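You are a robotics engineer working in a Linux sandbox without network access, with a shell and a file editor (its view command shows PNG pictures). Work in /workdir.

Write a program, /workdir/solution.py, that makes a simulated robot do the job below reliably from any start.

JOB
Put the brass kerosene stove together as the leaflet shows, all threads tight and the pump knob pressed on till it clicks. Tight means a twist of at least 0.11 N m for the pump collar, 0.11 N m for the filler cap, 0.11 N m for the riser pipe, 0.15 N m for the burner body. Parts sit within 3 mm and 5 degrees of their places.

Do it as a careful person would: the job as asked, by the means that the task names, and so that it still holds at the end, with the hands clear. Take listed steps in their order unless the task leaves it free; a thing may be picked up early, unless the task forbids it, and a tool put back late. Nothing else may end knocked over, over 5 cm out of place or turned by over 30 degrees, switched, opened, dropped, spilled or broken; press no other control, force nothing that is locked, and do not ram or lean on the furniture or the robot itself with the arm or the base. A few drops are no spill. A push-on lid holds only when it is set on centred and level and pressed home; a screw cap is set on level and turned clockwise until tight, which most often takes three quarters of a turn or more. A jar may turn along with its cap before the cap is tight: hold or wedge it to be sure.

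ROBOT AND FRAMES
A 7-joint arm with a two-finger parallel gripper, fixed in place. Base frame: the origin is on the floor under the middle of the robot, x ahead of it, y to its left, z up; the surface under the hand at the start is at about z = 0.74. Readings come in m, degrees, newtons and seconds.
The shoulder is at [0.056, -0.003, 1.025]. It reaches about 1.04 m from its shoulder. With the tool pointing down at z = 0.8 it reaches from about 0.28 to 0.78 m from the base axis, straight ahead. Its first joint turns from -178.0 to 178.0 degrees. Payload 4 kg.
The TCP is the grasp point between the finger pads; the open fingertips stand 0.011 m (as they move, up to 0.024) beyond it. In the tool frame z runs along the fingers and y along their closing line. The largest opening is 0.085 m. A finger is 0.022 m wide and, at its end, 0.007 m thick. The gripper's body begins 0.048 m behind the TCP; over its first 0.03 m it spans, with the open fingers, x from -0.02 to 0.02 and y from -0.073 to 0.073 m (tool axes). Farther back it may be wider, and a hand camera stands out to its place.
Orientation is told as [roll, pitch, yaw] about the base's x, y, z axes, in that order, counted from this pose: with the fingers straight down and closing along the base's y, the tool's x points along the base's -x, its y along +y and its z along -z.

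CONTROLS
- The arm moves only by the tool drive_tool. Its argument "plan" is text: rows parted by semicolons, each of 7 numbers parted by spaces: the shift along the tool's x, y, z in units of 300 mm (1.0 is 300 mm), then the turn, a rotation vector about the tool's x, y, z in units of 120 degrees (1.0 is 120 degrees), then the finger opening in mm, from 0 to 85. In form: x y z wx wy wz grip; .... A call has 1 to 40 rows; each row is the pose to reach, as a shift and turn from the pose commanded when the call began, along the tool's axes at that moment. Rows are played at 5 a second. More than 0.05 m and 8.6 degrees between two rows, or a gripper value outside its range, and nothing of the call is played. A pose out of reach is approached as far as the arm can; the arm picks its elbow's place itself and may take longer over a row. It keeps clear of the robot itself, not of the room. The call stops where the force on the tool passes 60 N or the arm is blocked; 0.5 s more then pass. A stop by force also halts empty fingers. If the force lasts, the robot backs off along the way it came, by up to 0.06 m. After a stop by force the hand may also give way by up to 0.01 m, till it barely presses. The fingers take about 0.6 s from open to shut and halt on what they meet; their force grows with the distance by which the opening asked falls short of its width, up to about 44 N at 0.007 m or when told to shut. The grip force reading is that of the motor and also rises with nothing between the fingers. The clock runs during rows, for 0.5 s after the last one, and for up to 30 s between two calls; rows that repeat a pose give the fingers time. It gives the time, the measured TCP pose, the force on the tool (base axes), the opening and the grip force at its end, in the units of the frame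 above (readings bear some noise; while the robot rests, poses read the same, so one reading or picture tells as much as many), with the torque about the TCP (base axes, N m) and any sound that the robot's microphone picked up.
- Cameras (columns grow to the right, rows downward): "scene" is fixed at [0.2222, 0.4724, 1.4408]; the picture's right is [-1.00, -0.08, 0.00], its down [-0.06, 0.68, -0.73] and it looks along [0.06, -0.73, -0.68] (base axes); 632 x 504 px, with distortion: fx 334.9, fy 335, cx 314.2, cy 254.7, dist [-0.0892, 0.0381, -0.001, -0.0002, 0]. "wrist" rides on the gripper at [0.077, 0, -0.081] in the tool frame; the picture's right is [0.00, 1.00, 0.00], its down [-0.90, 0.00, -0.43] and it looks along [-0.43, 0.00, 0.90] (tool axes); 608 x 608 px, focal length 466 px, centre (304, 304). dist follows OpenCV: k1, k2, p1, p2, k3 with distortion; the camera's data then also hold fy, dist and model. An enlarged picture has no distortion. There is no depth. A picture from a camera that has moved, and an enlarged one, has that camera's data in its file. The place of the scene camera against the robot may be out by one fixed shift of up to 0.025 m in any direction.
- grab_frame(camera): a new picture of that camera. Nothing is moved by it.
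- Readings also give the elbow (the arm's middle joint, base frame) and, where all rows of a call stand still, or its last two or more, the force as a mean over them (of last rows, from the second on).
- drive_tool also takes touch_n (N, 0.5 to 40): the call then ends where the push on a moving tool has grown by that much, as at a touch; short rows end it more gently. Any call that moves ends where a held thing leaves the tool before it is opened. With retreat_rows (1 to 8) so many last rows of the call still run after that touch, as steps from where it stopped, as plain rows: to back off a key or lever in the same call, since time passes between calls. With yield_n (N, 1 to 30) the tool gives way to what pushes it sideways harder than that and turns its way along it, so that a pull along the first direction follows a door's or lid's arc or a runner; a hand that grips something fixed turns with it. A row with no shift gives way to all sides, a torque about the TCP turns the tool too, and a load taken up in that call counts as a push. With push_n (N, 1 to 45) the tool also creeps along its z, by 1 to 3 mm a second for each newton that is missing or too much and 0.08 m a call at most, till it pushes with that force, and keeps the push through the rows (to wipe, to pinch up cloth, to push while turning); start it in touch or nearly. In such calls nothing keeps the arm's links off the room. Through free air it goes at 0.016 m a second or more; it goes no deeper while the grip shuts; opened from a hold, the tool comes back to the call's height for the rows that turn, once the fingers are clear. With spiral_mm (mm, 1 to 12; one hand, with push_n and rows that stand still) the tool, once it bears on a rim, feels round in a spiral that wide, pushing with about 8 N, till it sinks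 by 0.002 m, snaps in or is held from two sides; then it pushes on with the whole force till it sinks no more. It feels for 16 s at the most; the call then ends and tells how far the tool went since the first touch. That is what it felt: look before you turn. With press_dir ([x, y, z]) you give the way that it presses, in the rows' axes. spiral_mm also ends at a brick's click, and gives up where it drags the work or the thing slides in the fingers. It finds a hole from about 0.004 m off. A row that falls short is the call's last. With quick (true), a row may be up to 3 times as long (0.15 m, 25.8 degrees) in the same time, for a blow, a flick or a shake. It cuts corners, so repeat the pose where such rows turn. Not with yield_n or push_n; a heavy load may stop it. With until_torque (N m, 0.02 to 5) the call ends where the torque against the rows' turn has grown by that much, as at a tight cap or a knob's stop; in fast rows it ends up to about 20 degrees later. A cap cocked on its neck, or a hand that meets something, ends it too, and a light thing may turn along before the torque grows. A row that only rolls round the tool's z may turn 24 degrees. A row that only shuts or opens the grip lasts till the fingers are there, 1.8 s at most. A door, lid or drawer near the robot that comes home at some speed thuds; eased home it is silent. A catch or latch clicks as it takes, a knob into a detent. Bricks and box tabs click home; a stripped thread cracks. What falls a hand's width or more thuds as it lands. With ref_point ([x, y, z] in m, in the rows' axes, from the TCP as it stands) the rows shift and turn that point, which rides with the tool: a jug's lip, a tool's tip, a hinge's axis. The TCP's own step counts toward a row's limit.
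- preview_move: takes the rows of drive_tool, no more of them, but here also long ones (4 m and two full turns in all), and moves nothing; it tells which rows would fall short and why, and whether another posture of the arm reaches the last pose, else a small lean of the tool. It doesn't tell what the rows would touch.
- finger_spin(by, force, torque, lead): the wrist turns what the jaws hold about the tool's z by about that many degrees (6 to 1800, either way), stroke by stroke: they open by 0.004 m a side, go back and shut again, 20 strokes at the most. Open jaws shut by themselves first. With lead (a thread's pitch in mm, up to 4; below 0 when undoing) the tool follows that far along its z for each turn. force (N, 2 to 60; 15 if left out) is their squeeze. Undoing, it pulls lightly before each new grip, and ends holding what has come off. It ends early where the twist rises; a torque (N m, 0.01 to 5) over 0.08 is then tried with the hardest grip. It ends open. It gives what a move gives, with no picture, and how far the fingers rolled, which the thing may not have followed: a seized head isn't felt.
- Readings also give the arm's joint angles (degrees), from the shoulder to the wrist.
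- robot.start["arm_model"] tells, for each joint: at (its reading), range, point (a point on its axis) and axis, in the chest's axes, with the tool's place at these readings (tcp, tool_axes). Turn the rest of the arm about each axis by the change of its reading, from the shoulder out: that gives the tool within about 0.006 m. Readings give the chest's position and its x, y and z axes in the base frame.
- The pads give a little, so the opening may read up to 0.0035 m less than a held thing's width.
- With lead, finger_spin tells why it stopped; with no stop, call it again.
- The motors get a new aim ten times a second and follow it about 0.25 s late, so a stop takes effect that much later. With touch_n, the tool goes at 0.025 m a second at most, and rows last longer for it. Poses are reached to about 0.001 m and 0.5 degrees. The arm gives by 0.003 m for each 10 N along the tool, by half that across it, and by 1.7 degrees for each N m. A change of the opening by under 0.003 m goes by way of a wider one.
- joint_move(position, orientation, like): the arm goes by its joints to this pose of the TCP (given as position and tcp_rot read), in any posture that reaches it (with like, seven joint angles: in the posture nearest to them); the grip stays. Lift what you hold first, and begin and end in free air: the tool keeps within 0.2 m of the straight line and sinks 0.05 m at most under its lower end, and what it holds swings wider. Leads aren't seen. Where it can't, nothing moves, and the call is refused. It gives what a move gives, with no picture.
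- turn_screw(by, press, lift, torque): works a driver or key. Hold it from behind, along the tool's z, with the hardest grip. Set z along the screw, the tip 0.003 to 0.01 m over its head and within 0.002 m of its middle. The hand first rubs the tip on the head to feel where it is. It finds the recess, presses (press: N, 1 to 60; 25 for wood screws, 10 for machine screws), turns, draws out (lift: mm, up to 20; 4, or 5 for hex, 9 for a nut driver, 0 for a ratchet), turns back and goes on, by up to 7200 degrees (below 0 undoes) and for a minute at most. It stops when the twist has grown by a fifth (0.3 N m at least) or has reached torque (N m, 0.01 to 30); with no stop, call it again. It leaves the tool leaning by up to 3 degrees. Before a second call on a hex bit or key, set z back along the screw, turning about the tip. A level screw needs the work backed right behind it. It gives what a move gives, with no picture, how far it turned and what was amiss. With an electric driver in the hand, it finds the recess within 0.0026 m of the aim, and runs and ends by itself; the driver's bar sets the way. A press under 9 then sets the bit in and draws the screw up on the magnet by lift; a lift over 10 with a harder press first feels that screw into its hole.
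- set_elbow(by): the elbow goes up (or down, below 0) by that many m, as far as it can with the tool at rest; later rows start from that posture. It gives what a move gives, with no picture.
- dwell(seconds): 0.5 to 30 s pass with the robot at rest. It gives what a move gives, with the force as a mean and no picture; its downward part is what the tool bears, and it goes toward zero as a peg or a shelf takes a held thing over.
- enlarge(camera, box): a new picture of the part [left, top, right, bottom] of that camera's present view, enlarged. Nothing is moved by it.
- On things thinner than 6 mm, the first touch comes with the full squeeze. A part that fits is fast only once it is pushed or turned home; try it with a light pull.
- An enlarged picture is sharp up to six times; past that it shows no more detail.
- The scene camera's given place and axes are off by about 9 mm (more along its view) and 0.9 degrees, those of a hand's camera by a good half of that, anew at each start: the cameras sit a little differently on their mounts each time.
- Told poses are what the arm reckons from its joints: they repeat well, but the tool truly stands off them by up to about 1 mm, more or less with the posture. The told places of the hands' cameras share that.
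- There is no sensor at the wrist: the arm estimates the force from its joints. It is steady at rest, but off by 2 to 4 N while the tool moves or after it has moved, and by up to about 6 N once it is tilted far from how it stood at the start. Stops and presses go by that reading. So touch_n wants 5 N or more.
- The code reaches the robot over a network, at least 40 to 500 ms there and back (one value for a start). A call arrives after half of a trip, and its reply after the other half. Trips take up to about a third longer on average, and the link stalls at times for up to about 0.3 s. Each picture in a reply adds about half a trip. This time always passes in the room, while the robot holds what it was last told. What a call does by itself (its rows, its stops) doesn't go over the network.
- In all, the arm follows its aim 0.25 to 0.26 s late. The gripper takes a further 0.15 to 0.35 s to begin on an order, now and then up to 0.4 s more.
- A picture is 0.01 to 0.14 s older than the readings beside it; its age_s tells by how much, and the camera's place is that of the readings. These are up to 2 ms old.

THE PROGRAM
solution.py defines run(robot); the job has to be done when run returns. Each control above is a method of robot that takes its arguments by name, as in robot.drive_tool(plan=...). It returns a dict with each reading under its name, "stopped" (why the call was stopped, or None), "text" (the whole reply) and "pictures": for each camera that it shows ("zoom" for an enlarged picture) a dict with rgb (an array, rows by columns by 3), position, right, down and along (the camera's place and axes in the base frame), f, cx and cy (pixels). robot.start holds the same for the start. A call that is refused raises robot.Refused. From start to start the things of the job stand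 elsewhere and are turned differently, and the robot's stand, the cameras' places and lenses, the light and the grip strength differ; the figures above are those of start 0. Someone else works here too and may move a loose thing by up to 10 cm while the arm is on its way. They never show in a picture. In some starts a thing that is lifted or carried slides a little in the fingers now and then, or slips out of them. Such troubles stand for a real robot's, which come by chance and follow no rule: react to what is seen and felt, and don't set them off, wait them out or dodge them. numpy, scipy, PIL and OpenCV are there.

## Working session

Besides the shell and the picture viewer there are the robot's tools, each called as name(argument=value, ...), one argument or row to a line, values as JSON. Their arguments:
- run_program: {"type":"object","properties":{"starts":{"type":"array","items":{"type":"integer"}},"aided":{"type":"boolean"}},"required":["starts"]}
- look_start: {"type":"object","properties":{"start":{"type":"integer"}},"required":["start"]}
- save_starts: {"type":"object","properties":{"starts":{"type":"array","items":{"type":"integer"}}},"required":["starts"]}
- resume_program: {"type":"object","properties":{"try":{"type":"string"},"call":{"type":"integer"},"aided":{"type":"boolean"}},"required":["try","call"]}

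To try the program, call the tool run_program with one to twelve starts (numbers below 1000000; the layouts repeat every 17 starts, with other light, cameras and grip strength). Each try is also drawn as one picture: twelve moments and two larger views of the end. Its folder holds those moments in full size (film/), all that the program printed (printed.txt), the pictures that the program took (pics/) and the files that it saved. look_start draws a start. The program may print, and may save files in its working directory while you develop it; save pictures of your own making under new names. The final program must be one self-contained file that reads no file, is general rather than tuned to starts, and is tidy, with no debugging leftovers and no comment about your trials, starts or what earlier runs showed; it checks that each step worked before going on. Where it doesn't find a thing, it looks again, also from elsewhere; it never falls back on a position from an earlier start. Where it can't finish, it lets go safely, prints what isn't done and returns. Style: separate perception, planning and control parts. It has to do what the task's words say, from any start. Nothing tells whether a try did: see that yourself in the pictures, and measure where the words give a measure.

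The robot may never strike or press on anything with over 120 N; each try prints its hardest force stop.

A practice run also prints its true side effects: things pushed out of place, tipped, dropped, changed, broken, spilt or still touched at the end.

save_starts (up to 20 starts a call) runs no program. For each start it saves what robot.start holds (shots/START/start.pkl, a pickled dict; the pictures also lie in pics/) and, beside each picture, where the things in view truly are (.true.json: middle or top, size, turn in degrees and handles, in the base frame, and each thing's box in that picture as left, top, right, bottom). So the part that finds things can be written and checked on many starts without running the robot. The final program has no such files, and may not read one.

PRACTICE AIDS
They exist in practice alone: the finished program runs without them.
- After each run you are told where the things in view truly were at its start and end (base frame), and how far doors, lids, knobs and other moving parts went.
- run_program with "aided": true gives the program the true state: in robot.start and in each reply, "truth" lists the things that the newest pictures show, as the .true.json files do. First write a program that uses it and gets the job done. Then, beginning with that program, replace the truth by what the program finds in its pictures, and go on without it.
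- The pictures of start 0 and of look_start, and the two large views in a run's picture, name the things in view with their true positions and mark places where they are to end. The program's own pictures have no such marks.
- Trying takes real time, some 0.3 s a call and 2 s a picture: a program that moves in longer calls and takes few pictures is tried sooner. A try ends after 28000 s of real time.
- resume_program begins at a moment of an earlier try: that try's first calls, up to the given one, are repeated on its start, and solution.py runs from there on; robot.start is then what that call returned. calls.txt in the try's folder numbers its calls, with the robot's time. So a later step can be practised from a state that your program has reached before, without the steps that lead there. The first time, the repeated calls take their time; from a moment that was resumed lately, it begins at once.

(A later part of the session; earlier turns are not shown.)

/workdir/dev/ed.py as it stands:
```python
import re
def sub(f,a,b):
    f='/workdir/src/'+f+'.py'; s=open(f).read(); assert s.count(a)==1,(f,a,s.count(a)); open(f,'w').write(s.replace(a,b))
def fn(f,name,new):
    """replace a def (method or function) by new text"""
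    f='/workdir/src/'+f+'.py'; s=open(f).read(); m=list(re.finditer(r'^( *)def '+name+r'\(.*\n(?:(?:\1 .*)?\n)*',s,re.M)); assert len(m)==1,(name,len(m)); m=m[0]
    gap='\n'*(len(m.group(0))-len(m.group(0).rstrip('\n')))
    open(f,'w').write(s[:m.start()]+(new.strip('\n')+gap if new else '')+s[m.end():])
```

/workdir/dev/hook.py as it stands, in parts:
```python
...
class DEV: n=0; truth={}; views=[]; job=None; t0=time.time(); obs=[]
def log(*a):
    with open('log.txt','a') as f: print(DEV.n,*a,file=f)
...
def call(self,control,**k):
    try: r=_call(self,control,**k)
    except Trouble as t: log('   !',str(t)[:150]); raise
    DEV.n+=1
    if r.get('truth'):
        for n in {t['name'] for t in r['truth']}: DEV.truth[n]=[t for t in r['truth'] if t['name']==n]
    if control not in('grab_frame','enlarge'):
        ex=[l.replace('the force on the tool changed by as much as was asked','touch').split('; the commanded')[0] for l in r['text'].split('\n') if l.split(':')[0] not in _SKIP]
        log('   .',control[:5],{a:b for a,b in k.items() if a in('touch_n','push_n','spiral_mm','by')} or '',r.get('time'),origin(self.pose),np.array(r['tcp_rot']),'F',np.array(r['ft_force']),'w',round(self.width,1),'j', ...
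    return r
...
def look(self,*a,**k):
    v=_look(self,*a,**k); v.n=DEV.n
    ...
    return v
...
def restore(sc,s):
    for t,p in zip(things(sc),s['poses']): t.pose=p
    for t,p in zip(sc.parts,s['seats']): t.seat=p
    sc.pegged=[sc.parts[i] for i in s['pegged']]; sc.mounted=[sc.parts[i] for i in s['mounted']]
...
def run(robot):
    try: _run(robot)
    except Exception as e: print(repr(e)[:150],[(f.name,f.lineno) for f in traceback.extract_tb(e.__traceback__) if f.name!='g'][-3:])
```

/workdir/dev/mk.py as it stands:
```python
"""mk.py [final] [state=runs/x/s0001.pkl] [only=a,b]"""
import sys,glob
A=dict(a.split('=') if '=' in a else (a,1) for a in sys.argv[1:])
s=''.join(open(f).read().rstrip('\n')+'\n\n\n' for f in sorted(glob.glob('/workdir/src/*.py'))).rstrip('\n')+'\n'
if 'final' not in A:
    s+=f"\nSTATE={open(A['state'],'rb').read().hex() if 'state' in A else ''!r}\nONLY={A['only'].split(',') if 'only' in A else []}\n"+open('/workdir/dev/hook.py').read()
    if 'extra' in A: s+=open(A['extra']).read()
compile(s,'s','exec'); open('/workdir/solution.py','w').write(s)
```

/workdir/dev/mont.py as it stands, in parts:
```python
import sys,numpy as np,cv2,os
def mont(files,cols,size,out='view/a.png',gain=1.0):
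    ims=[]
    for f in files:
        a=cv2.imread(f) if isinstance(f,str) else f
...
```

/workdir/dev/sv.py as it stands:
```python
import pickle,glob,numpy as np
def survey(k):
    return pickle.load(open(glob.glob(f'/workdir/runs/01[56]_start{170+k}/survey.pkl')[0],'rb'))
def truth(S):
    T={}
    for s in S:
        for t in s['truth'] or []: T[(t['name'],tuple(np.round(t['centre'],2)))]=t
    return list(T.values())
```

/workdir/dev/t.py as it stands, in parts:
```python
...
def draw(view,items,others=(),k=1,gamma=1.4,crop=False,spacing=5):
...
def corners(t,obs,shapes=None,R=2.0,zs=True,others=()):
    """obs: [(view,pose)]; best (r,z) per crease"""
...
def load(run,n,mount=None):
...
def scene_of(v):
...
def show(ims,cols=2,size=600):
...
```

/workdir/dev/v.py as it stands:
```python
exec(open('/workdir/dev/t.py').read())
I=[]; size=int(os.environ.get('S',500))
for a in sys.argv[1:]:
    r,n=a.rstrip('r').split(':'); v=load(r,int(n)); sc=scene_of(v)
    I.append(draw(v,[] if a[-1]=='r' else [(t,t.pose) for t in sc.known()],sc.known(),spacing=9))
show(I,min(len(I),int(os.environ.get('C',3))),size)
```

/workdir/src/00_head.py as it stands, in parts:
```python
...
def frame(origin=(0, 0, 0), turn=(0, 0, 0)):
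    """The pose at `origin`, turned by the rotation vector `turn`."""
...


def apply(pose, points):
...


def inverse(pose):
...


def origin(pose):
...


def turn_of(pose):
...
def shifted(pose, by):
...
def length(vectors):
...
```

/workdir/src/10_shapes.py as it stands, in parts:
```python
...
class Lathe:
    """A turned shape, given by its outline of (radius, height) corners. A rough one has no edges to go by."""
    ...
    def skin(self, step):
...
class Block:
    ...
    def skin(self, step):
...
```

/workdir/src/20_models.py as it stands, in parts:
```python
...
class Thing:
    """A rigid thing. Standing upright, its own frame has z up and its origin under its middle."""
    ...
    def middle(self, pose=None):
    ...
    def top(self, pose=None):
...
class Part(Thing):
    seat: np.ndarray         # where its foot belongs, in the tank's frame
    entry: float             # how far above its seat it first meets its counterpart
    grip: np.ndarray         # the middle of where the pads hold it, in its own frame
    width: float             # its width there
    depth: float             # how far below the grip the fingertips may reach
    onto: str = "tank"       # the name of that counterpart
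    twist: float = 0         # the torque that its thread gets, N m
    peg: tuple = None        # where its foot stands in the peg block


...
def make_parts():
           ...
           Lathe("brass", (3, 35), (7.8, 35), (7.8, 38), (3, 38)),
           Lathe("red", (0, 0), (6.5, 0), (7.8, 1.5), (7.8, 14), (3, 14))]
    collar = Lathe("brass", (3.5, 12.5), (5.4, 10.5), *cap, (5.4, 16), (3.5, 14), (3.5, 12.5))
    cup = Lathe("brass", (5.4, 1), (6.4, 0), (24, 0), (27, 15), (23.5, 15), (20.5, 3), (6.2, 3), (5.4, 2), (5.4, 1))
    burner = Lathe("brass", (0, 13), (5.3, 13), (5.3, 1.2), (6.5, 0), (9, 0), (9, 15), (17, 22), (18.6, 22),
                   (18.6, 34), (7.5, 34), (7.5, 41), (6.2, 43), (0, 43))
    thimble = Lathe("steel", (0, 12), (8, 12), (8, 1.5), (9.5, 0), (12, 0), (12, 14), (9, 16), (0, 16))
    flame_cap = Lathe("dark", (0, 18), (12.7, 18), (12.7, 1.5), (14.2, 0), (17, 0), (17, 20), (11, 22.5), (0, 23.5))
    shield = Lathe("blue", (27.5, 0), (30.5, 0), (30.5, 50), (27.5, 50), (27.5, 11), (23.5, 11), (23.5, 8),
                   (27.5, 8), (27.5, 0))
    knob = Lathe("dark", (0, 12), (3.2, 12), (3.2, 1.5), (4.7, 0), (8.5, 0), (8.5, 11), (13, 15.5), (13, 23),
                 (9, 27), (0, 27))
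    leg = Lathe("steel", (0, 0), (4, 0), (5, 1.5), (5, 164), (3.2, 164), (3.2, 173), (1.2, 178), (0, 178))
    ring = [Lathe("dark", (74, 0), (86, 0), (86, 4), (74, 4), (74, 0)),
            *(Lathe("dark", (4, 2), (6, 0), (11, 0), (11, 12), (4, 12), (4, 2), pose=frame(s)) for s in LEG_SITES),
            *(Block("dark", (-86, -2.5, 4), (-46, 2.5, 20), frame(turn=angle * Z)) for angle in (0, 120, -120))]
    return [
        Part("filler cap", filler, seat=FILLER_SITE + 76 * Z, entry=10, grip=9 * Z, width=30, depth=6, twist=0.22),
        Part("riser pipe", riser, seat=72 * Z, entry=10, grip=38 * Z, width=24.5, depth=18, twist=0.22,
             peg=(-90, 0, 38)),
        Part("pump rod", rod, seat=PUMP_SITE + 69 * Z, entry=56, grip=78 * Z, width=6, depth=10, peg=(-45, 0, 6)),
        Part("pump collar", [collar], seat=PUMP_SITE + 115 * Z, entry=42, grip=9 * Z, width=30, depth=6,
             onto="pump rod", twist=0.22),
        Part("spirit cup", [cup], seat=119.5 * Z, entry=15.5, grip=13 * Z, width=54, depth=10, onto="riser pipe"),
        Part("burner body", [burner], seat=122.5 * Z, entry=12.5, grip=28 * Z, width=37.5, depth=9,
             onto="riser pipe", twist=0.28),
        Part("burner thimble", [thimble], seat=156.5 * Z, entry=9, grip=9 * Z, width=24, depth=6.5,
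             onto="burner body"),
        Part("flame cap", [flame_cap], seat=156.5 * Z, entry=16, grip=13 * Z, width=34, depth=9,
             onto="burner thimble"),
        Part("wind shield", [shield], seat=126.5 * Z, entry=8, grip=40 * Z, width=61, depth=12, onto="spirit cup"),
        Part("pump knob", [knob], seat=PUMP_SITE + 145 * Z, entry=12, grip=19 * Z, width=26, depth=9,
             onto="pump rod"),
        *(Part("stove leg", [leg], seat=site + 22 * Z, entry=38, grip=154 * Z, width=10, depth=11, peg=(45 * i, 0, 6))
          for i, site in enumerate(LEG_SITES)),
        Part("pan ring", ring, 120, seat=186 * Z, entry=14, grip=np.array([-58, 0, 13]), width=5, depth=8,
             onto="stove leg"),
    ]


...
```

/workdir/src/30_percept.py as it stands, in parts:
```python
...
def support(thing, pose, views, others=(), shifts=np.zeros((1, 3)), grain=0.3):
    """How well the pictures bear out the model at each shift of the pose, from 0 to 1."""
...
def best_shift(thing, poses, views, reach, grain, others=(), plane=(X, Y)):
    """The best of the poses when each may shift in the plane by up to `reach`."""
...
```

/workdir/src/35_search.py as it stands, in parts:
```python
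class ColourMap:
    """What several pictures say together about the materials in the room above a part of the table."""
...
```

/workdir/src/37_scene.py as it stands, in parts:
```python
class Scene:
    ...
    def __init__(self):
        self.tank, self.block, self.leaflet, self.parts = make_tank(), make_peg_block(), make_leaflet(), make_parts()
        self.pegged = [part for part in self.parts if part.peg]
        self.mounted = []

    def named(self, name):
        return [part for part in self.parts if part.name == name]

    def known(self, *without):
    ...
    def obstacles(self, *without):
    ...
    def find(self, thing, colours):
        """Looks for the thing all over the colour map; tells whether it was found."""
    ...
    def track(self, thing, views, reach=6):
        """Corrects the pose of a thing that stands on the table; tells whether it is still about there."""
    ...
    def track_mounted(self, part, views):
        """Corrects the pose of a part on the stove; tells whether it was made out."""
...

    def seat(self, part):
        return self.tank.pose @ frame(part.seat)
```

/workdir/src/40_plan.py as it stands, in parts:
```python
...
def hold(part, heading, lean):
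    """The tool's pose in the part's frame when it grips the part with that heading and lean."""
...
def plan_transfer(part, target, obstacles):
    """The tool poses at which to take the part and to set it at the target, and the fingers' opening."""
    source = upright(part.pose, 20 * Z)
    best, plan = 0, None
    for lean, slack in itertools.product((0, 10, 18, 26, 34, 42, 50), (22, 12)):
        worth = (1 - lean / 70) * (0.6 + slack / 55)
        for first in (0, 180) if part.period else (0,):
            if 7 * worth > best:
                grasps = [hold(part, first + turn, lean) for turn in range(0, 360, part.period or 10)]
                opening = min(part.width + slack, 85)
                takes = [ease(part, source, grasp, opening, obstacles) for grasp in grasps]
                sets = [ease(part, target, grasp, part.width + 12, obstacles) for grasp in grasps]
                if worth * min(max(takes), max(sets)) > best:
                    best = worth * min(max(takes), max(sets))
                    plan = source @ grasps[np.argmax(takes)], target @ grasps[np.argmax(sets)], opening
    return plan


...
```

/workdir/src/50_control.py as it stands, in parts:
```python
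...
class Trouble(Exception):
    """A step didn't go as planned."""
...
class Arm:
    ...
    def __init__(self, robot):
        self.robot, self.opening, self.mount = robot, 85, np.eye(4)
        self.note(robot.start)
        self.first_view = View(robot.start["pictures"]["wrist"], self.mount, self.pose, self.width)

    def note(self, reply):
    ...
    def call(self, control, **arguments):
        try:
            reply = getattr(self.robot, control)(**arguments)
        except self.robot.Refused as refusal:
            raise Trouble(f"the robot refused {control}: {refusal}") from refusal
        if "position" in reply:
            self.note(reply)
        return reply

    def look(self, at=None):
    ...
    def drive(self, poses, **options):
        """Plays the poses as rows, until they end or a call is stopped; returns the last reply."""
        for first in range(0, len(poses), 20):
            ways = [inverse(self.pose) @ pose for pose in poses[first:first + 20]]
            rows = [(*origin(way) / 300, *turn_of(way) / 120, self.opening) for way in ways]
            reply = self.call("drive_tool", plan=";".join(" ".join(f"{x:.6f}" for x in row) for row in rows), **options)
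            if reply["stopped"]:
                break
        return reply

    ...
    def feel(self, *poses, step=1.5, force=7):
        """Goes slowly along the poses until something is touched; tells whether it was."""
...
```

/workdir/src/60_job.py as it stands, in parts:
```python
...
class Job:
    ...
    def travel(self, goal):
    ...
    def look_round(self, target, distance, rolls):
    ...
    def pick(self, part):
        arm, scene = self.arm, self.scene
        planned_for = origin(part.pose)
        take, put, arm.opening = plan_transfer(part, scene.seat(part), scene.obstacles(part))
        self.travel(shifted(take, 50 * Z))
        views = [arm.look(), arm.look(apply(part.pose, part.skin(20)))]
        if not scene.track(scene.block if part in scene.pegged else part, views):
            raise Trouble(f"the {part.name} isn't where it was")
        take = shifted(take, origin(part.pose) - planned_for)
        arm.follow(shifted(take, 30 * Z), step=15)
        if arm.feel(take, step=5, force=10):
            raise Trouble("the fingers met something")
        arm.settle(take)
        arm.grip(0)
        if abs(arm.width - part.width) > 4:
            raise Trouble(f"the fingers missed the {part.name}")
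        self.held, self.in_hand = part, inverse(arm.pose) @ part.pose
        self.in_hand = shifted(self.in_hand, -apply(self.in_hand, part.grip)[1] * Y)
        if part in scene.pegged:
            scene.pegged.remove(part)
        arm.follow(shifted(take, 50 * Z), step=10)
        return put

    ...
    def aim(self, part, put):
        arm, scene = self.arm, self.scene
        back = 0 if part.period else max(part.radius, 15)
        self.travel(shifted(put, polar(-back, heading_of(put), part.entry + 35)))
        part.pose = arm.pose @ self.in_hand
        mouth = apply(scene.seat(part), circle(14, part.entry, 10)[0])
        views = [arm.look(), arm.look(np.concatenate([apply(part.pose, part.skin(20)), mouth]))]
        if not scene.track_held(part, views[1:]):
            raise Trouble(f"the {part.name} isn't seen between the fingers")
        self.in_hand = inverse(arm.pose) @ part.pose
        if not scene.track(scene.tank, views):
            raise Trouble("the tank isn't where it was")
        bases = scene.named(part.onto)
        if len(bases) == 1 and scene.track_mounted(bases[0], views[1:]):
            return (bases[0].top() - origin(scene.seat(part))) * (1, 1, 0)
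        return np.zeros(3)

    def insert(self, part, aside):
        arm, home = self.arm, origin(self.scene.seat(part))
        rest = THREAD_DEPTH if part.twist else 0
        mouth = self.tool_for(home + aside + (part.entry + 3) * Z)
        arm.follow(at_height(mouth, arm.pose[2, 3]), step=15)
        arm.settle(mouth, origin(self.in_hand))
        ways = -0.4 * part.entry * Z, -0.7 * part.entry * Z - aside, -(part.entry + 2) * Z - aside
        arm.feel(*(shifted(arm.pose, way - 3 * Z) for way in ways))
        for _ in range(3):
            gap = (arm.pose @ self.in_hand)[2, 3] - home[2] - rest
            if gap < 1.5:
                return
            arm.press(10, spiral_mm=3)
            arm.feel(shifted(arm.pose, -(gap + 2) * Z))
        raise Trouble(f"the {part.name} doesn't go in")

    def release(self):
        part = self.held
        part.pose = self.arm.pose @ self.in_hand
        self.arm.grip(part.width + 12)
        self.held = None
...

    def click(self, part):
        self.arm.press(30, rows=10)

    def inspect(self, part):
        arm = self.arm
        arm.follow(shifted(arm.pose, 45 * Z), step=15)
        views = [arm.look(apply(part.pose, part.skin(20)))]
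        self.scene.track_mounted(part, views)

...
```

View /workdir/view/a.png

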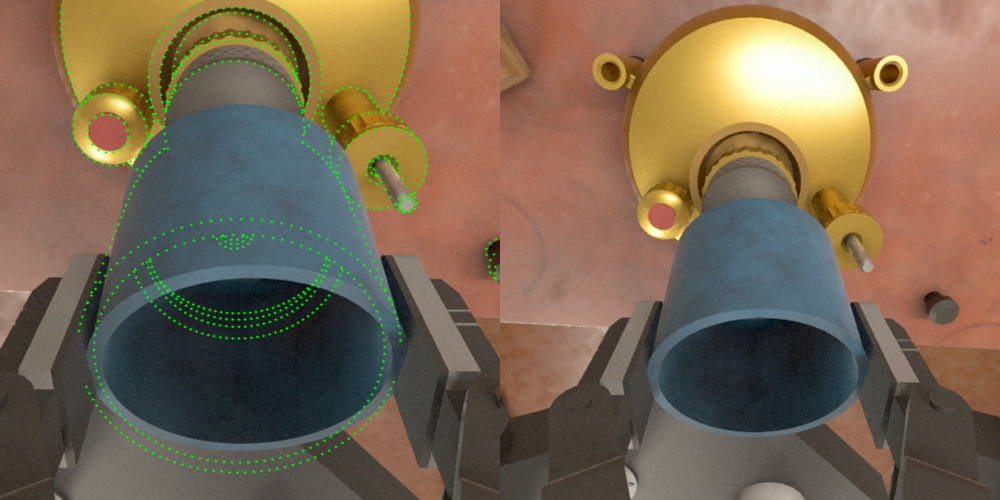

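```bash
cd /workdir && python3 - <<'EOF'
exec(open('/workdir/dev/ed.py').read())
sub('20_models','entry=8, grip=40 * Z, width=61, depth=12, onto="spirit cup")','entry=54, grip=40 * Z, width=61, depth=12)')
sub('20_models',', depth=10, onto="riser pipe")',', depth=10)')
sub('20_models',''' depth=9,
             onto="riser pipe", twist''',' depth=9, twist')
sub('20_models',''',
             onto="burner body")''',')')
sub('20_models',''',
             onto="burner thimble")''',')')
sub('20_models',''',
             onto="stove leg")''',')')
sub('20_models','onto="pump rod", twist','on_rod=True, twist')
sub('20_models',''',
             onto="pump rod")''',', on_rod=True)')
sub('20_models','onto: str = "tank"       # the name of that counterpart','on_rod: bool = False     # whether that is the pump rod, which may lean')
sub('60_job','''        bases = scene.named(part.onto)
        if len(bases) == 1 and scene.track_mounted(bases[0], views[1:]):
            return (bases[0].top() - origin(scene.seat(part))) * (1, 1, 0)
''','''        if part.on_rod and scene.track_lean(scene.rod, views[1:]):
            return (scene.rod.top() - origin(scene.seat(part))) * (1, 1, 0)
''')
sub('60_job','gap < 1.5','gap < 3')
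sub('37_scene','''        self.mounted = []

    def named(self, name):
        return [part for part in self.parts if part.name == name]
''','''        self.rod = next(part for part in self.parts if part.name == "pump rod")
        self.mounted = []
''')
sub('37_scene','''    def seat(self, part):''','''    def track_lean(self, part, views):
        """Corrects the lean of a slim part that stands on its seat; tells whether it was made out."""
        others, seat = self.known(part), self.seat(part)
        tip = Thing("tip", [Lathe("steel", *part.shapes[0].outline.clip((0, part.height - 8)))])
        aside = origin(inverse(seat) @ best_shift(tip, [seat], views, 4, 0.2, others))
        part.pose = seat @ frame(turn=np.degrees(np.cross(Z, aside) / part.height))
        return support(part, part.pose, views, others)[0] > 0.3

    def seat(self, part):''')
EOF
ls runs/019_start6/s*.pkl | tail -1; python3 dev/mk.py state=runs/019_start6/s0213.pkl
```

```text
runs/019_start6/s0213.pkl
```

resume_program(
  try="019_start6",
  call=213,
  aided=true,
)

```text
start 6: the program ran to its end; ended at 800 s after 26 calls; force stops 0; side effects: stove shield is still touched; picture: runs/020_start6/film.png
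truly, at the start (base frame, m): stove tank middle [0.324, 0.336, 0.803], turned -42.0 degrees; pump rod middle [0.186, 0.528, 0.79], turned -18.0 degrees; spirit cup middle [0.493, 0.389, 0.747], turned 142.0 degrees; burner thimble middle [0.433, 0.103, 0.748], turned 38.0 degrees; flame cap middle [0.073, 0.409, 0.752], turned -48.0 degrees; wind shield middle [0.355, 0.571, 0.765], turned -159.0 degrees; stove leg middle [0.144, 0.542, 0.835], turned -18.0 degrees; stove leg middle [0.101, 0.556, 0.835], turned -18.0 degrees; stove leg middle [0.058, 0.57, 0.835], turned -18.0 degrees; pan ring middle [0.759, 0.335, 0.75], turned -160.0 degrees; filler cap middle [0.474, 0.265, 0.75], turned -167.0 degrees; riser pipe middle [0.229, 0.513, 0.809], turned -18.0 degrees; pump collar middle [0.489, 0.095, 0.748], turned -50.0 degrees; burner body middle [0.602, 0.112, 0.761], turned -122.0 degrees; pump knob middle [0.365, 0.127, 0.753], turned 62.0 degrees; peg block middle [0.143, 0.542, 0.764], turned 162.0 degrees
truly, at the end (base frame, m): stove tank middle [0.324, 0.336, 0.803], turned -42.0 degrees; pump rod middle [0.35, 0.289, 0.853], turned -96.0 degrees; spirit cup middle [0.332, 0.344, 0.867], turned 163.0 degrees; flame cap middle [0.331, 0.344, 0.908], turned -90.0 degrees; wind shield middle [0.331, 0.345, 0.895], turned -168.0 degrees; stove leg middle [0.144, 0.542, 0.835], turned -18.0 degrees; stove leg middle [0.101, 0.556, 0.835], turned -18.0 degrees; stove leg middle [0.058, 0.57, 0.835], turned -18.0 degrees; pan ring middle [0.759, 0.335, 0.75], turned -160.0 degrees; filler cap middle [0.275, 0.356, 0.826], turned -116.0 degrees; riser pipe middle [0.332, 0.344, 0.844], turned -70.0 degrees; pump collar middle [0.35, 0.289, 0.863],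 turned -11.0 degrees; burner body middle [0.332, 0.344, 0.885], turned -106.0 degrees; pump knob middle [0.365, 0.127, 0.753], turned 62.0 degrees; peg block middle [0.144, 0.542, 0.764], turned 162.0 degrees; leaflet middle [0.506, 0.68, 0.873], turned -45.0 degrees
Trouble("the wind shield doesn't go in") [('install', 1228), ('install', 1147), ('insert', 1119)]
```

```bash
cd /workdir && sed -n '/aim wind/,$p' runs/020_start6/log.txt | sed 's/  */ /g' | cut -c1-210; S=450 python3 dev/v.py 20_6:3 20_6:4 20_6:4r 2>&1 | tail -1; ls runs/020_start6/v*
```

```text
8 > aim wind shield
9 . drive 726.7 [ 311.9 320.8 1001.1] [ 0.3 0. -131.8] F [-0.2 -0.1 -1.1] w 60.8 j [-24. -12.] 
11 < track_held wind shield True [313.3 320.3 954.7] d [ 1.3 -0.3 0.1] sup 0.49 v[11] err [ 1.2 -0.7 0.7] tilt 0.4/0 0.3s
11 < track tank True [333.1 343.7 740. ] d [0.1 0.1 0. ] sup 0.77 v[10, 11] err [ 2.1 -0.2 1.5] tilt 0.0/0 0.2s
11 > insert wind shield
12 . drive 729.1 [ 332. 344.1 1000.8] [ -0.3 0. -131.8] F [-1.1 -2. -0.2] w 60.8 j [-24. -12.] 
13 . drive 730.6 [332.5 343.8 970.1] [ 0.2 -0.4 -131.8] F [-0.5 -0.8 -0.2] w 60.8 j [-23. -13.] 
14 . drive 731.6 [332.1 344.9 970.4] [ 0.2 -0.3 -131.8] F [ 0.3 -2.3 0. ] w 60.8 j [-23. -13.] 
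15 . drive 732.7 [332.1 344.9 970.3] [ 0.2 -0.3 -131.8] F [ 0.2 -2.2 0. ] w 60.8 j [-23. -13.] 
16 . drive 733.7 [331.8 343.4 970.1] [ 0.2 -0.3 -131.8] F [ 1.5 -0.4 0.1] w 60.8 j [-23. -13.] 
17 . drive 734.8 [332.1 344.3 969.7] [ 0.2 -0.3 -131.8] F [ 1.3 -0.5 -0.3] w 60.8 j [-23. -13.] 
18 . drive {'touch_n': 7} 739.5 [332.3 344.2 941. ] [ 0.2 -0.3 -131.8] F [ 0.3 -1.5 0.8] w 60.8 j [-22. -14.] 
19 . drive {'touch_n': 7} 744.0 [331.4 343.9 916.7] [ 0.2 -0.3 -131.8] F [ 0.3 -1.2 0.7] w 60.8 j [-22. -15.] ['stopped in row 19: touch']
20 . drive {'push_n': 10, 'spiral_mm': 3} 761.2 [330.9 344.8 916.1] [ 0. -0.1 -132.4] F [ 1.4 -5.9 7.9] w 60.5 j [-22. -15.] ['the tool went since the first touch: [-0.0009, 0.0005, -0.0004]']
21 . drive {'touch_n': 7} 762.6 [331. 344.9 916.1] [ 0.2 -0.1 -132.9] F [ 0.2 -3.3 0.8] w 60.5 j [-21. -16.] ['stopped in row 4: touch']
22 . drive {'push_n': 10, 'spiral_mm': 3} 779.9 [332.1 342.4 916.5] [ -1.1 0.1 -133.5] F [-2.3 6.2 2. ] w 60.5 j [-21. -14.] ['the tool went since the first touch: [0.0012, -0.0024, 0.0004]']
23 . drive {'touch_n': 7} 781.5 [332.1 342.7 916.6] [ -1. 0.3 -132.4] F [ 0. -1.1 -0.6] w 60.5 j [-22. -13.] ['stopped in row 4: touch']
24 . drive {'push_n': 10, 'spiral_mm': 3} 798.7 [331. 344.4 916.2] [ -0.6 0.6 -133.5] F [ 1.6 -3. 7.5] w 60.5 j [-21. -15.] ['the tool went since the first touch: [-0.0008, 0.0015, -0.0003]']
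25 . drive {'touch_n': 7} 800.1 [330.9 344.6 916.1] [ -0.4 0.5 -132.9] F [ 0.1 -1.3 -0.4] w 60.5 j [-21. -15.] ['stopped in row 4: touch']
25 TROUBLE in insert the wind shield doesn't go in
FileNotFoundError: [Errno 2] No such file or directory: '/workdir/runs/020_start6/v0004.pkl'
runs/020_start6/v0002.pkl
runs/020_start6/v0003.pkl
runs/020_start6/v0010.pkl
runs/020_start6/v0011.pkl
```

View /workdir/view/a.png

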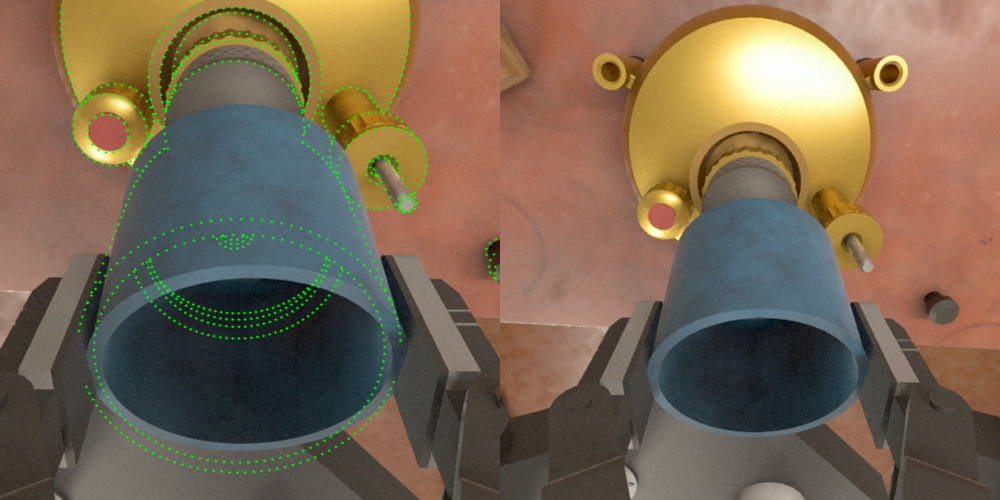

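```bash
cd /workdir && cat > /tmp/x.py <<'EOF'
exec(open('/workdir/dev/t.py').read())
v=load('20_6',3); sc=scene_of(v); p=sc.parts[8]; sc.track(p,[load('20_6',2,v.mount),v])
corners(p,[(v,p.pose)],R=2.5)
im=cv2.imread('/workdir/runs/020_start6/film.png'); print(im.shape)
show([draw(v,[(p,p.pose)],spacing=12,gamma=2.2),draw(load('20_6',11),[],gamma=2.2)],2,500)
EOF
python3 /tmp/x.py
```

```text
wind shield 0 (23.5,8)->(22.65,6.6) 0.52 (23.5,11)->(22.65,6.6) 0.53 (27.5,0)->(25.00,2.3) 0.47 (27.5,11)->(27.80,7.8) 0.48 (27.5,50)->(27.50,50.0) 0.84 (30.5,0)->(30.20,0.2) 0.45 (30.5,50)->(30.65,50.0) 0.56
(1000, 1280, 3)
```

View /workdir/view/a.png

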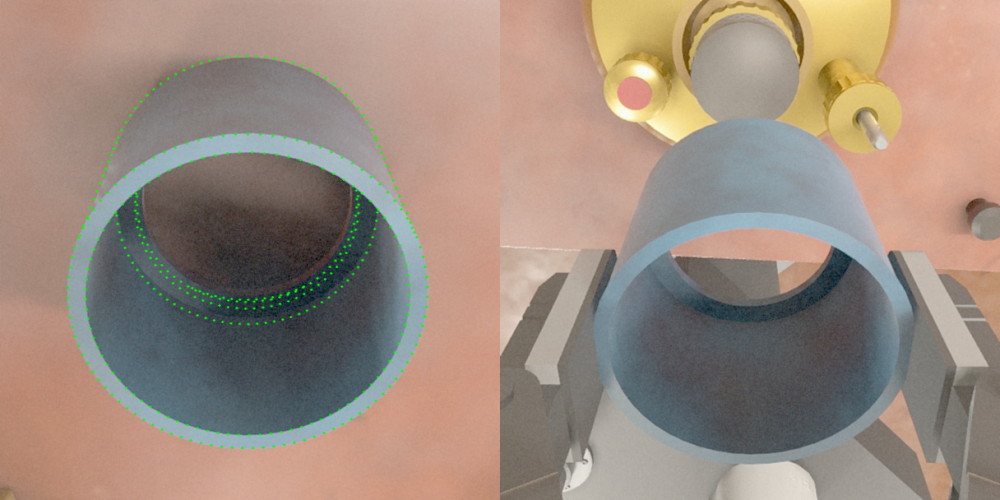

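```bash
cd /workdir && python3 - <<'EOF'
exec(open('/workdir/dev/ed.py').read())
sub('20_models','''(27.5, 11), (23.5, 11), (23.5, 8),
                   (27.5, 8), (27.5, 0))''','''(27.5, 8), (23.3, 8), (23.3, 5),
                   (27.5, 5), (27.5, 0))''')
sub('20_models','seat=126.5 * Z, entry=54','seat=129.5 * Z, entry=51')
sub('50_control','''        for first in range(0, len(poses), 20):
            ways = [inverse(self.pose) @ pose for pose in poses[first:first + 20]]
            rows = [(*origin(way) / 300, *turn_of(way) / 120, self.opening) for way in ways]
            reply = self.call("drive_tool", plan=";".join(" ".join(f"{x:.6f}" for x in row) for row in rows), **options)
            if reply["stopped"]:
                break
        return reply''','''        while True:
            ways = itertools.takewhile(lambda way: length(turn_of(way)) < 165, inverse(self.pose) @ poses[:40])
            rows = [(*origin(way) / 300, *turn_of(way) / 120, self.opening) for way in ways]
            reply = self.call("drive_tool", plan=";".join(" ".join(f"{x:.6f}" for x in row) for row in rows), **options)
            poses = poses[len(rows):]
            if reply["stopped"] or not poses:
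                return reply''')
EOF
python3 dev/mk.py state=runs/019_start6/s0213.pkl
```

```text
(no output)
```

resume_program(
  try="019_start6",
  call=213,
  aided=true,
)

```text
start 6: the program ran to its end; ended at 770 s after 22 calls; force stops 0; side effects: stove shield is still touched; picture: runs/021_start6/film.png
truly, at the start (base frame, m): stove tank middle [0.324, 0.336, 0.803], turned -42.0 degrees; pump rod middle [0.186, 0.528, 0.79], turned -18.0 degrees; spirit cup middle [0.493, 0.389, 0.747], turned 142.0 degrees; burner thimble middle [0.433, 0.103, 0.748], turned 38.0 degrees; flame cap middle [0.073, 0.409, 0.752], turned -48.0 degrees; wind shield middle [0.355, 0.571, 0.765], turned -159.0 degrees; stove leg middle [0.144, 0.542, 0.835], turned -18.0 degrees; stove leg middle [0.101, 0.556, 0.835], turned -18.0 degrees; stove leg middle [0.058, 0.57, 0.835], turned -18.0 degrees; pan ring middle [0.759, 0.335, 0.75], turned -160.0 degrees; filler cap middle [0.474, 0.265, 0.75], turned -167.0 degrees; riser pipe middle [0.229, 0.513, 0.809], turned -18.0 degrees; pump collar middle [0.489, 0.095, 0.748], turned -50.0 degrees; burner body middle [0.602, 0.112, 0.761], turned -122.0 degrees; pump knob middle [0.365, 0.127, 0.753], turned 62.0 degrees; peg block middle [0.143, 0.542, 0.764], turned 162.0 degrees
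truly, at the end (base frame, m): stove tank middle [0.324, 0.336, 0.803], turned -42.0 degrees; pump rod middle [0.35, 0.289, 0.853], turned -96.0 degrees; spirit cup middle [0.332, 0.344, 0.867], turned 163.0 degrees; flame cap middle [0.331, 0.344, 0.908], turned -90.0 degrees; wind shield middle [0.331, 0.345, 0.895], turned -170.0 degrees; stove leg middle [0.144, 0.542, 0.835], turned -18.0 degrees; stove leg middle [0.101, 0.556, 0.835], turned -18.0 degrees; stove leg middle [0.058, 0.57, 0.835], turned -18.0 degrees; pan ring middle [0.759, 0.335, 0.75], turned -160.0 degrees; filler cap middle [0.275, 0.356, 0.826], turned -116.0 degrees; riser pipe middle [0.332, 0.344, 0.844], turned -70.0 degrees; pump collar middle [0.35, 0.289, 0.863], turned -11.0 degrees; burner body middle [0.332, 0.344, 0.885], turned -106.0 degrees; pump knob middle [0.365, 0.127, 0.753], turned 62.0 degrees; peg block middle [0.144, 0.542, 0.764], turned 162.0 degrees; leaflet middle [0.506, 0.68, 0.873], turned -45.0 degrees
Trouble("the wind shield doesn't go in") [('install', 1228), ('install', 1147), ('insert', 1119)]
```

```bash
cd /workdir && sed -i "s/for t,p in zip(sc.parts,s\['seats'\]): t.seat=p/for t,p in zip(sc.parts[10:13],s['seats'][10:13]): t.seat=p/" dev/hook.py dev/t.py && python3 dev/mk.py state=runs/019_start6/s0213.pkl
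```

```text
(no output)
```

resume_program(
  try="019_start6",
  call=213,
  aided=true,
)

```text
start 6: the program ran to its end; ended at 783 s after 38 calls; force stops 0; side effects: none; picture: runs/022_start6/film.png
truly, at the start (base frame, m): stove tank middle [0.324, 0.336, 0.803], turned -42.0 degrees; pump rod middle [0.186, 0.528, 0.79], turned -18.0 degrees; spirit cup middle [0.493, 0.389, 0.747], turned 142.0 degrees; burner thimble middle [0.433, 0.103, 0.748], turned 38.0 degrees; flame cap middle [0.073, 0.409, 0.752], turned -48.0 degrees; wind shield middle [0.355, 0.571, 0.765], turned -159.0 degrees; stove leg middle [0.144, 0.542, 0.835], turned -18.0 degrees; stove leg middle [0.101, 0.556, 0.835], turned -18.0 degrees; stove leg middle [0.058, 0.57, 0.835], turned -18.0 degrees; pan ring middle [0.759, 0.335, 0.75], turned -160.0 degrees; filler cap middle [0.474, 0.265, 0.75], turned -167.0 degrees; riser pipe middle [0.229, 0.513, 0.809], turned -18.0 degrees; pump collar middle [0.489, 0.095, 0.748], turned -50.0 degrees; burner body middle [0.602, 0.112, 0.761], turned -122.0 degrees; pump knob middle [0.365, 0.127, 0.753], turned 62.0 degrees; peg block middle [0.143, 0.542, 0.764], turned 162.0 degrees
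truly, at the end (base frame, m): stove tank middle [0.324, 0.336, 0.803], turned -42.0 degrees; pump rod middle [0.35, 0.289, 0.853], turned -96.0 degrees; spirit cup middle [0.332, 0.344, 0.867], turned 163.0 degrees; flame cap middle [0.331, 0.344, 0.908], turned -90.0 degrees; wind shield middle [0.332, 0.345, 0.895], turned -169.0 degrees; stove leg middle [0.144, 0.542, 0.835], turned -18.0 degrees; stove leg middle [0.101, 0.556, 0.835], turned -18.0 degrees; stove leg middle [0.058, 0.57, 0.835], turned -18.0 degrees; pan ring middle [0.759, 0.335, 0.75], turned -160.0 degrees; filler cap middle [0.275, 0.356, 0.826], turned -116.0 degrees; riser pipe middle [0.332, 0.344, 0.844], turned -70.0 degrees; pump collar middle [0.35, 0.289, 0.863], turned -11.0 degrees; burner body middle [0.332, 0.344, 0.885], turned -106.0 degrees; pump knob middle [0.351, 0.289, 0.9], turned 119.0 degrees; peg block middle [0.144, 0.542, 0.764], turned 162.0 degrees; leaflet middle [0.506, 0.68, 0.873], turned -45.0 degrees
Trouble("the hand didn't get there: out of reach") [('install', 1154), ('inspect', 1141), ('follow', 973)]
```

```bash
cd /workdir && sed -n '/aim pump knob/,$p' runs/022_start6/log.txt | grep -v "drive  [0-9]" | sed 's/True \[[^]]*\]//; s/  */ /g' | cut -c1-230
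```

```text
28 > aim pump knob
31 < track_held pump knob d [ 1.4 -1.8 0.2] sup 0.77 v[31] err [ 1.2 -0.1 -0.3] tilt 0.4/0 0.1s
31 < track tank d [ 0.4 -0.1 0. ] sup 0.82 v[30, 31] err [ 2.5 -0.1 1.5] tilt 0.0/0 0.2s
31 < track_lean pump rod d [0.8 1.9 1.3] sup 0.63 v[31] err [ 1.4 -0.8 -0. ] tilt 0.5/0 0.0s
31 > insert pump knob
34 . drive {'touch_n': 7} 776.2 [349.8 289.7 920.4] [ 0. 0.6 -101.8] F [-0.6 -0.7 1.3] w 25.5 j [-28. 20.] ['heard: snap', 'stopped in row 12: touch']
34 > click pump knob
35 . drive {'push_n': 30} 778.8 [350.8 291.6 918.6] [ 0.5 1.1 -101.9] F [-2.5 -3.9 29.2] w 25.5 j [-28. 20.] 
35 > release 
36 > inspect pump knob
37 TROUBLE in inspect the hand didn't get there: out of reach
```

```bash
cd /workdir && tail -8 runs/022_start6/log.txt | sed 's/True \[[^]]*\]//; s/  */ /g' | cut -c1-230; ls runs/022_start6/s*; grep -h "commanded pose" runs/017_start0/log.txt | head -1 | cut -c100-500
```

```text
34 . drive {'touch_n': 7} 776.2 [349.8 289.7 920.4] [ 0. 0.6 -101.8] F [-0.6 -0.7 1.3] w 25.5 j [-28. 20.] ['heard: snap', 'stopped in row 12: touch']
34 > click pump knob
35 . drive {'push_n': 30} 778.8 [350.8 291.6 918.6] [ 0.5 1.1 -101.9] F [-2.5 -3.9 29.2] w 25.5 j [-28. 20.] 
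35 > release 
36 . drive 781.0 [350.7 291.8 919.1] [ 0.4 1.2 -101.9] F [ 1.1 -1.6 -0.4] w 38.1 j [-28. 20.] 
36 > inspect pump knob
37 . drive 782.6 [350.4 290.5 949.6] [ 0. 0.9 -101.9] F [-0.7 -1.1 -2.2] w 38.1 j [-29. 22.] 
37 TROUBLE in inspect the hand didn't get there: out of reach
runs/022_start6/s0000.pkl
runs/022_start6/s0019.pkl
runs/022_start6/solution.py
 j [-3. -5.] ["stopped in row 9: the force on the tool changed by as much as was asked; the commanded pose now lies on the row's line, as far along as the tool got"]
```

```bash
cd /workdir && tail -2 runs/022_start6/calls.txt | cut -c1-100; python3 - <<'EOF'
exec(open('/workdir/dev/ed.py').read())
fn('60_job','click','''
    def click(self, part):
        for force in (15, 25, 40):
            self.arm.feel(shifted(self.arm.pose, -15 * Z), force=force)
            if "snap" in self.arm.heard or "click" in self.arm.heard:
                return
        raise Trouble(f"the {part.name} didn't click")
''')
sub('50_control','''        if "position" in reply:
            self.note(reply)
''','''        if "position" in reply:
            self.note(reply)
        self.heard += "".join(line for line in reply["text"].splitlines() if line.startswith("heard"))
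''')
sub('50_control','self.robot, self.opening, self.mount = robot, 85, np.eye(4)','self.robot, self.opening, self.heard, self.mount = robot, 85, "", np.eye(4)')
sub('20_models','PUMP_SITE + 145 * Z, entry=12','PUMP_SITE + 147 * Z, entry=10')
sub('20_models','(0, 12), (3.2, 12), (3.2, 1.5)','(0, 10), (3.2, 10), (3.2, 1.5)')
EOF
python3 dev/mk.py state=runs/022_start6/s0019.pkl
cat > dev/lg.sh <<'EOF'
#!/bin/bash
# lg.sh run from-pattern [all]
f=$(ls -d /workdir/runs/$(printf %03d ${1%_*})_start${1#*_})/log.txt
sed -n "/$2/,\$p" $f | if [ -z "$3" ]; then grep -v "drive  [0-9].*\] $\|\. joint.*\] $\|set_e"; else cat; fi | sed 's/True \[[^]]*\]//; s/  */ /g; s/\[ /[/g; s/ \]/]/g; s/ [0-9.]*s$//' | cut -c1-${W:-200}
EOF
chmod +x dev/lg.sh
```

```text
250 781.0 s drive_tool
251 782.6 s drive_tool
```

resume_program(
  try="022_start6",
  call=232,
  aided=true,
)

```text
start 6: the program ran to its end; ended at 894 s after 89 calls; force stops 0; side effects: none; picture: runs/023_start6/film.png
truly, at the start (base frame, m): stove tank middle [0.324, 0.336, 0.803], turned -42.0 degrees; pump rod middle [0.186, 0.528, 0.79], turned -18.0 degrees; spirit cup middle [0.493, 0.389, 0.747], turned 142.0 degrees; burner thimble middle [0.433, 0.103, 0.748], turned 38.0 degrees; flame cap middle [0.073, 0.409, 0.752], turned -48.0 degrees; wind shield middle [0.355, 0.571, 0.765], turned -159.0 degrees; stove leg middle [0.144, 0.542, 0.835], turned -18.0 degrees; stove leg middle [0.101, 0.556, 0.835], turned -18.0 degrees; stove leg middle [0.058, 0.57, 0.835], turned -18.0 degrees; pan ring middle [0.759, 0.335, 0.75], turned -160.0 degrees; filler cap middle [0.474, 0.265, 0.75], turned -167.0 degrees; riser pipe middle [0.229, 0.513, 0.809], turned -18.0 degrees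; pump collar middle [0.489, 0.095, 0.748], turned -50.0 degrees; burner body middle [0.602, 0.112, 0.761], turned -122.0 degrees; pump knob middle [0.365, 0.127, 0.753], turned 62.0 degrees; peg block middle [0.143, 0.542, 0.764], turned 162.0 degrees
truly, at the end (base frame, m): stove tank middle [0.324, 0.336, 0.803], turned -42.0 degrees; flame cap middle [0.331, 0.344, 0.908], turned -90.0 degrees; wind shield middle [0.332, 0.345, 0.895], turned -169.0 degrees; stove leg middle [0.269, 0.274, 0.851], turned -52.0 degrees; stove leg middle [0.424, 0.325, 0.851], turned -63.0 degrees; stove leg middle [0.302, 0.433, 0.851], turned -52.0 degrees; pan ring middle [0.765, 0.316, 0.75], turned -171.0 degrees; filler cap middle [0.275, 0.356, 0.826], turned -116.0 degrees; riser pipe middle [0.332, 0.344, 0.844], turned -70.0 degrees; pump knob middle [0.35, 0.289, 0.9], turned 120.0 degrees; idli plate middle [0.87, -0.043, 0.754], turned -45.0 degrees; idli plate middle [0.687, -0.093, 0.754], turned -45.0 degrees
Trouble('the fingers missed the pan ring') [('install', 1233), ('install', 1151), ('pick', 1075)]
```

```bash
cd /workdir && dev/lg.sh 23_6 "insert pump knob" | grep -v " > "
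```

```text
15 . drive {'touch_n': 7} 775.7 [350.3 291.4 920.4] [0.3 -0.2 -101.7] F [-0.4 -1.5 4.] w 25.5 j [-28. 19.] ['heard: snap']
16 . drive {'touch_n': 15} 777.6 [350.7 292.1 920.5] [0.3 -0.2 -101.7] F [-0.3 -1.7 2.3] w 25.5 j [-28. 19.] ['stopped in row 6: touch']
19 < track_mounted pump knob d [-0. -1.3 -0.6] sup 0.83 v[19] err [1.5 -0.7 0.1] tilt 0.2/0
19 ===== stove leg 55
22 < track peg block d [0.7 -0.6 0.] sup 0.85 v[21, 22] err [1.4 -0.6 0.] tilt 0.0/0
24 . drive {'touch_n': 10} 788.0 [146.1 540.7 912.6] [0.4 -0.1 -98.7] F [0.4 -0.2 1.5] w 31.9 j [-28. -14.] 
31 < track_held stove leg d [1.8 0.8 1.9] sup 0.66 v[31] err [2.1 0.5 2.9] tilt 0.2/0
31 < track tank d [0.4 -0.5 0.] sup 0.80 v[30, 31] err [2.5 -0.4 1.5] tilt 0.0/0
35 . drive {'touch_n': 7} 809.5 [268.4 274. 929.] [0.1 0. -131.8] F [-0.2 -1.3 1.6] w 9.5 j [-21. -12.] ['stopped in row 29: touch']
38 < track_mounted stove leg d [-0.1 0.1 0.7] sup 0.72 v[38] err [1.6 0.3 2.8] tilt 0.1/0
38 ===== stove leg 77
41 < track peg block d [-0.4 0.1 0.] sup 0.86 v[40, 41] err [1. -0.5 0.] tilt 0.0/0
43 . drive {'touch_n': 10} 819.9 [102. 556.2 912.4] [0.2 -0.1 -98.8] F [1.2 -0.6 0.9] w 31.9 j [-28. -19.] 
50 < track_held stove leg d [2.2 1.1 2.1] sup 0.58 v[50] err [2. 0.6 2.3] tilt 0.3/0
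50 < track tank d [-0.5 0.4 0.] sup 0.71 v[49, 50] err [2. 0.1 1.5] tilt 0.0/0
56 . drive {'touch_n': 7} 844.5 [422.5 325.6 929.6] [0.5 0.1 -141.8] F [0.5 -0.6 0.3] w 9.5 j [-17. -12.] ['stopped in row 29: touch']
59 < track_mounted stove leg d [-0.9 -1.1 -1.7] sup 0.73 v[59] err [1.4 -0.9 0.7] tilt 0.1/0
59 ===== stove leg 102
62 < track peg block d [-0.4 -0.3 0.] sup 0.89 v[61, 62] err [0.6 -0.8 0.] tilt 0.0/0
64 . drive {'touch_n': 10} 855.1 [60.2 570. 912.8] [0.3 0.2 -88.9] F [0.8 -1.2 1.8] w 31.9 j [-29. -14.] 
70 < track_held stove leg d [1.2 1.1 2.1] sup 0.66 v[70] err [1.7 0.3 1.6] tilt 0.3/0
70 < track tank d [-0. -0.1 0.] sup 0.67 v[69, 70] err [1.9 -0.1 1.5] tilt 0.0/0
77 . drive {'touch_n': 7} 878.8 [301.2 433.3 928.7] [0.2 -0.1 -121.9] F [0. -1.8 1.5] w 9.5 j [-23. -14.] ['stopped in row 29: touch']
80 < track_mounted stove leg d [0. -0.2 -0.4] sup 0.77 v[80] err [1.2 0.1 1.5] tilt 0.1/0
80 ===== pan ring 128
83 < track pan ring d [-0.2 0.6 0.] sup 0.76 v[82, 83] err [1.6 -0.7 0.] tilt 0.0/0
85 . drive {'touch_n': 10} 890.2 [782.4 268.6 771.9] [0.1 18. -130.1] F [2. -1.9 3.4] w 26.9 j [-20. 30.] 
88 TROUBLE in pick the fingers missed the pan ring
```

```bash
cd /workdir; dev/lg.sh 23_6 "== pan ring" all | grep -v " > "; python3 dev/v.py 23_6:82 23_6:31
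```

```text
80 ===== pan ring 128
81 . drive 886.1 [782.4 268.6 820.4] [0. 18. -129.7] F [-0.6 -1.6 0.5] w 26.9 j [-21. 30.] 
83 < track pan ring d [-0.2 0.6 0.] sup 0.76 v[82, 83] err [1.6 -0.7 0.] tilt 0.0/0
84 . drive 888.1 [781.1 269.2 801.5] [0. 17.9 -129.7] F [1.2 -2.3 1.6] w 26.9 j [-21. 30.] 
85 . drive {'touch_n': 10} 890.2 [782.4 268.6 771.9] [0.1 18. -130.1] F [2. -1.9 3.4] w 26.9 j [-20. 30.] 
86 . drive 891.2 [780.7 267.6 770.7] [0. 17.9 -130.2] F [0.8 -1.2 0.7] w 26.9 j [-20. 30.] 
87 . drive 892.3 [781.7 268.4 771.1] [0. 17.9 -130.2] F [-0.2 -1.4 0.4] w 26.9 j [-20. 30.] 
88 . drive 893.6 [781.8 267.9 770.7] [0. 18.1 -130.] F [0. -1.6 -0.1] w 0.0 j [-20. 30.] 
88 TROUBLE in pick the fingers missed the pan ring
```

View /workdir/view/a.png

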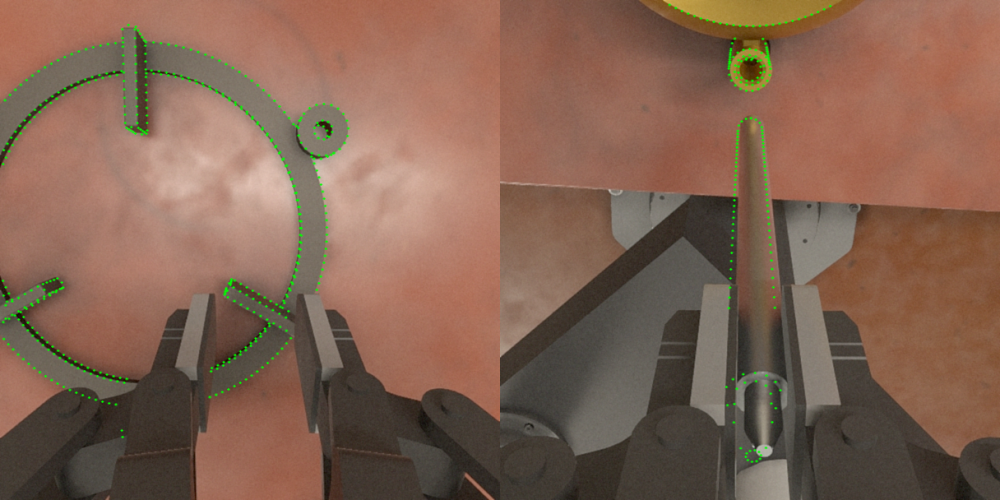

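```bash
cd /workdir && python3 - <<'EOF'
exec(open('/workdir/dev/ed.py').read())
sub('40_plan','grasps = [hold(part, first + turn, lean) for turn in range(0, 360, part.period or 10)]','grasps = [frame(turn=turn * Z) @ hold(part, first, lean) for turn in range(0, 360, part.period or 10)]')
sub('60_job','''        planned_for = origin(part.pose)
        take, put, arm.opening = plan_transfer(part, scene.seat(part), scene.obstacles(part))
        self.travel(shifted(take, 50 * Z))
        views = [arm.look(), arm.look(apply(part.pose, part.skin(20)))]
        if not scene.track(scene.block if part in scene.pegged else part, views):
            raise Trouble(f"the {part.name} isn't where it was")
''','''        for _ in range(3):
            planned_for = origin(part.pose)
            take, put, arm.opening = plan_transfer(part, scene.seat(part), scene.obstacles(part))
            self.travel(shifted(take, 50 * Z))
            views = [arm.look(), arm.look(apply(part.pose, part.skin(20)))]
            thing = scene.block if part in scene.pegged else part
            if scene.track(thing, views):
                break
            scene.find(thing, ColourMap(self.look_round(thing.middle(), 380, (-60, 60)), thing.middle(), 260))
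        else:
            raise Trouble(f"the {part.name} isn't where it was")
''')
s=open('dev/hook.py').read()
s=s.replace('''        for n in {t['name'] for t in r['truth']}: DEV.truth[n]=[t for t in r['truth'] if t['name']==n]
''','''        for n in {t['name'] for t in r['truth']}:
            new=[t for t in r['truth'] if t['name']==n]; o=DEV.truth.get(n); DEV.truth[n]=new
            if o and n not in('idli plate','stove leg') and new[0]['foot_top_z'][0]<.75 and length(np.subtract(o[0]['centre'],new[0]['centre']))>.004: log('TRUE MOVE',n,o[0]['centre'],new[0]['centre'],'yaw',o[0]['yaw'],new[0]['yaw'],'tilt',new[0]['tilt'])
''').replace("    except Exception as e: print(","    except Exception as e: DEV.job.arm.look(); robot.grab_frame(camera='scene'); print(")
open('dev/hook.py','w').write(s)
EOF
python3 dev/mk.py
```

```text
(no output)
```

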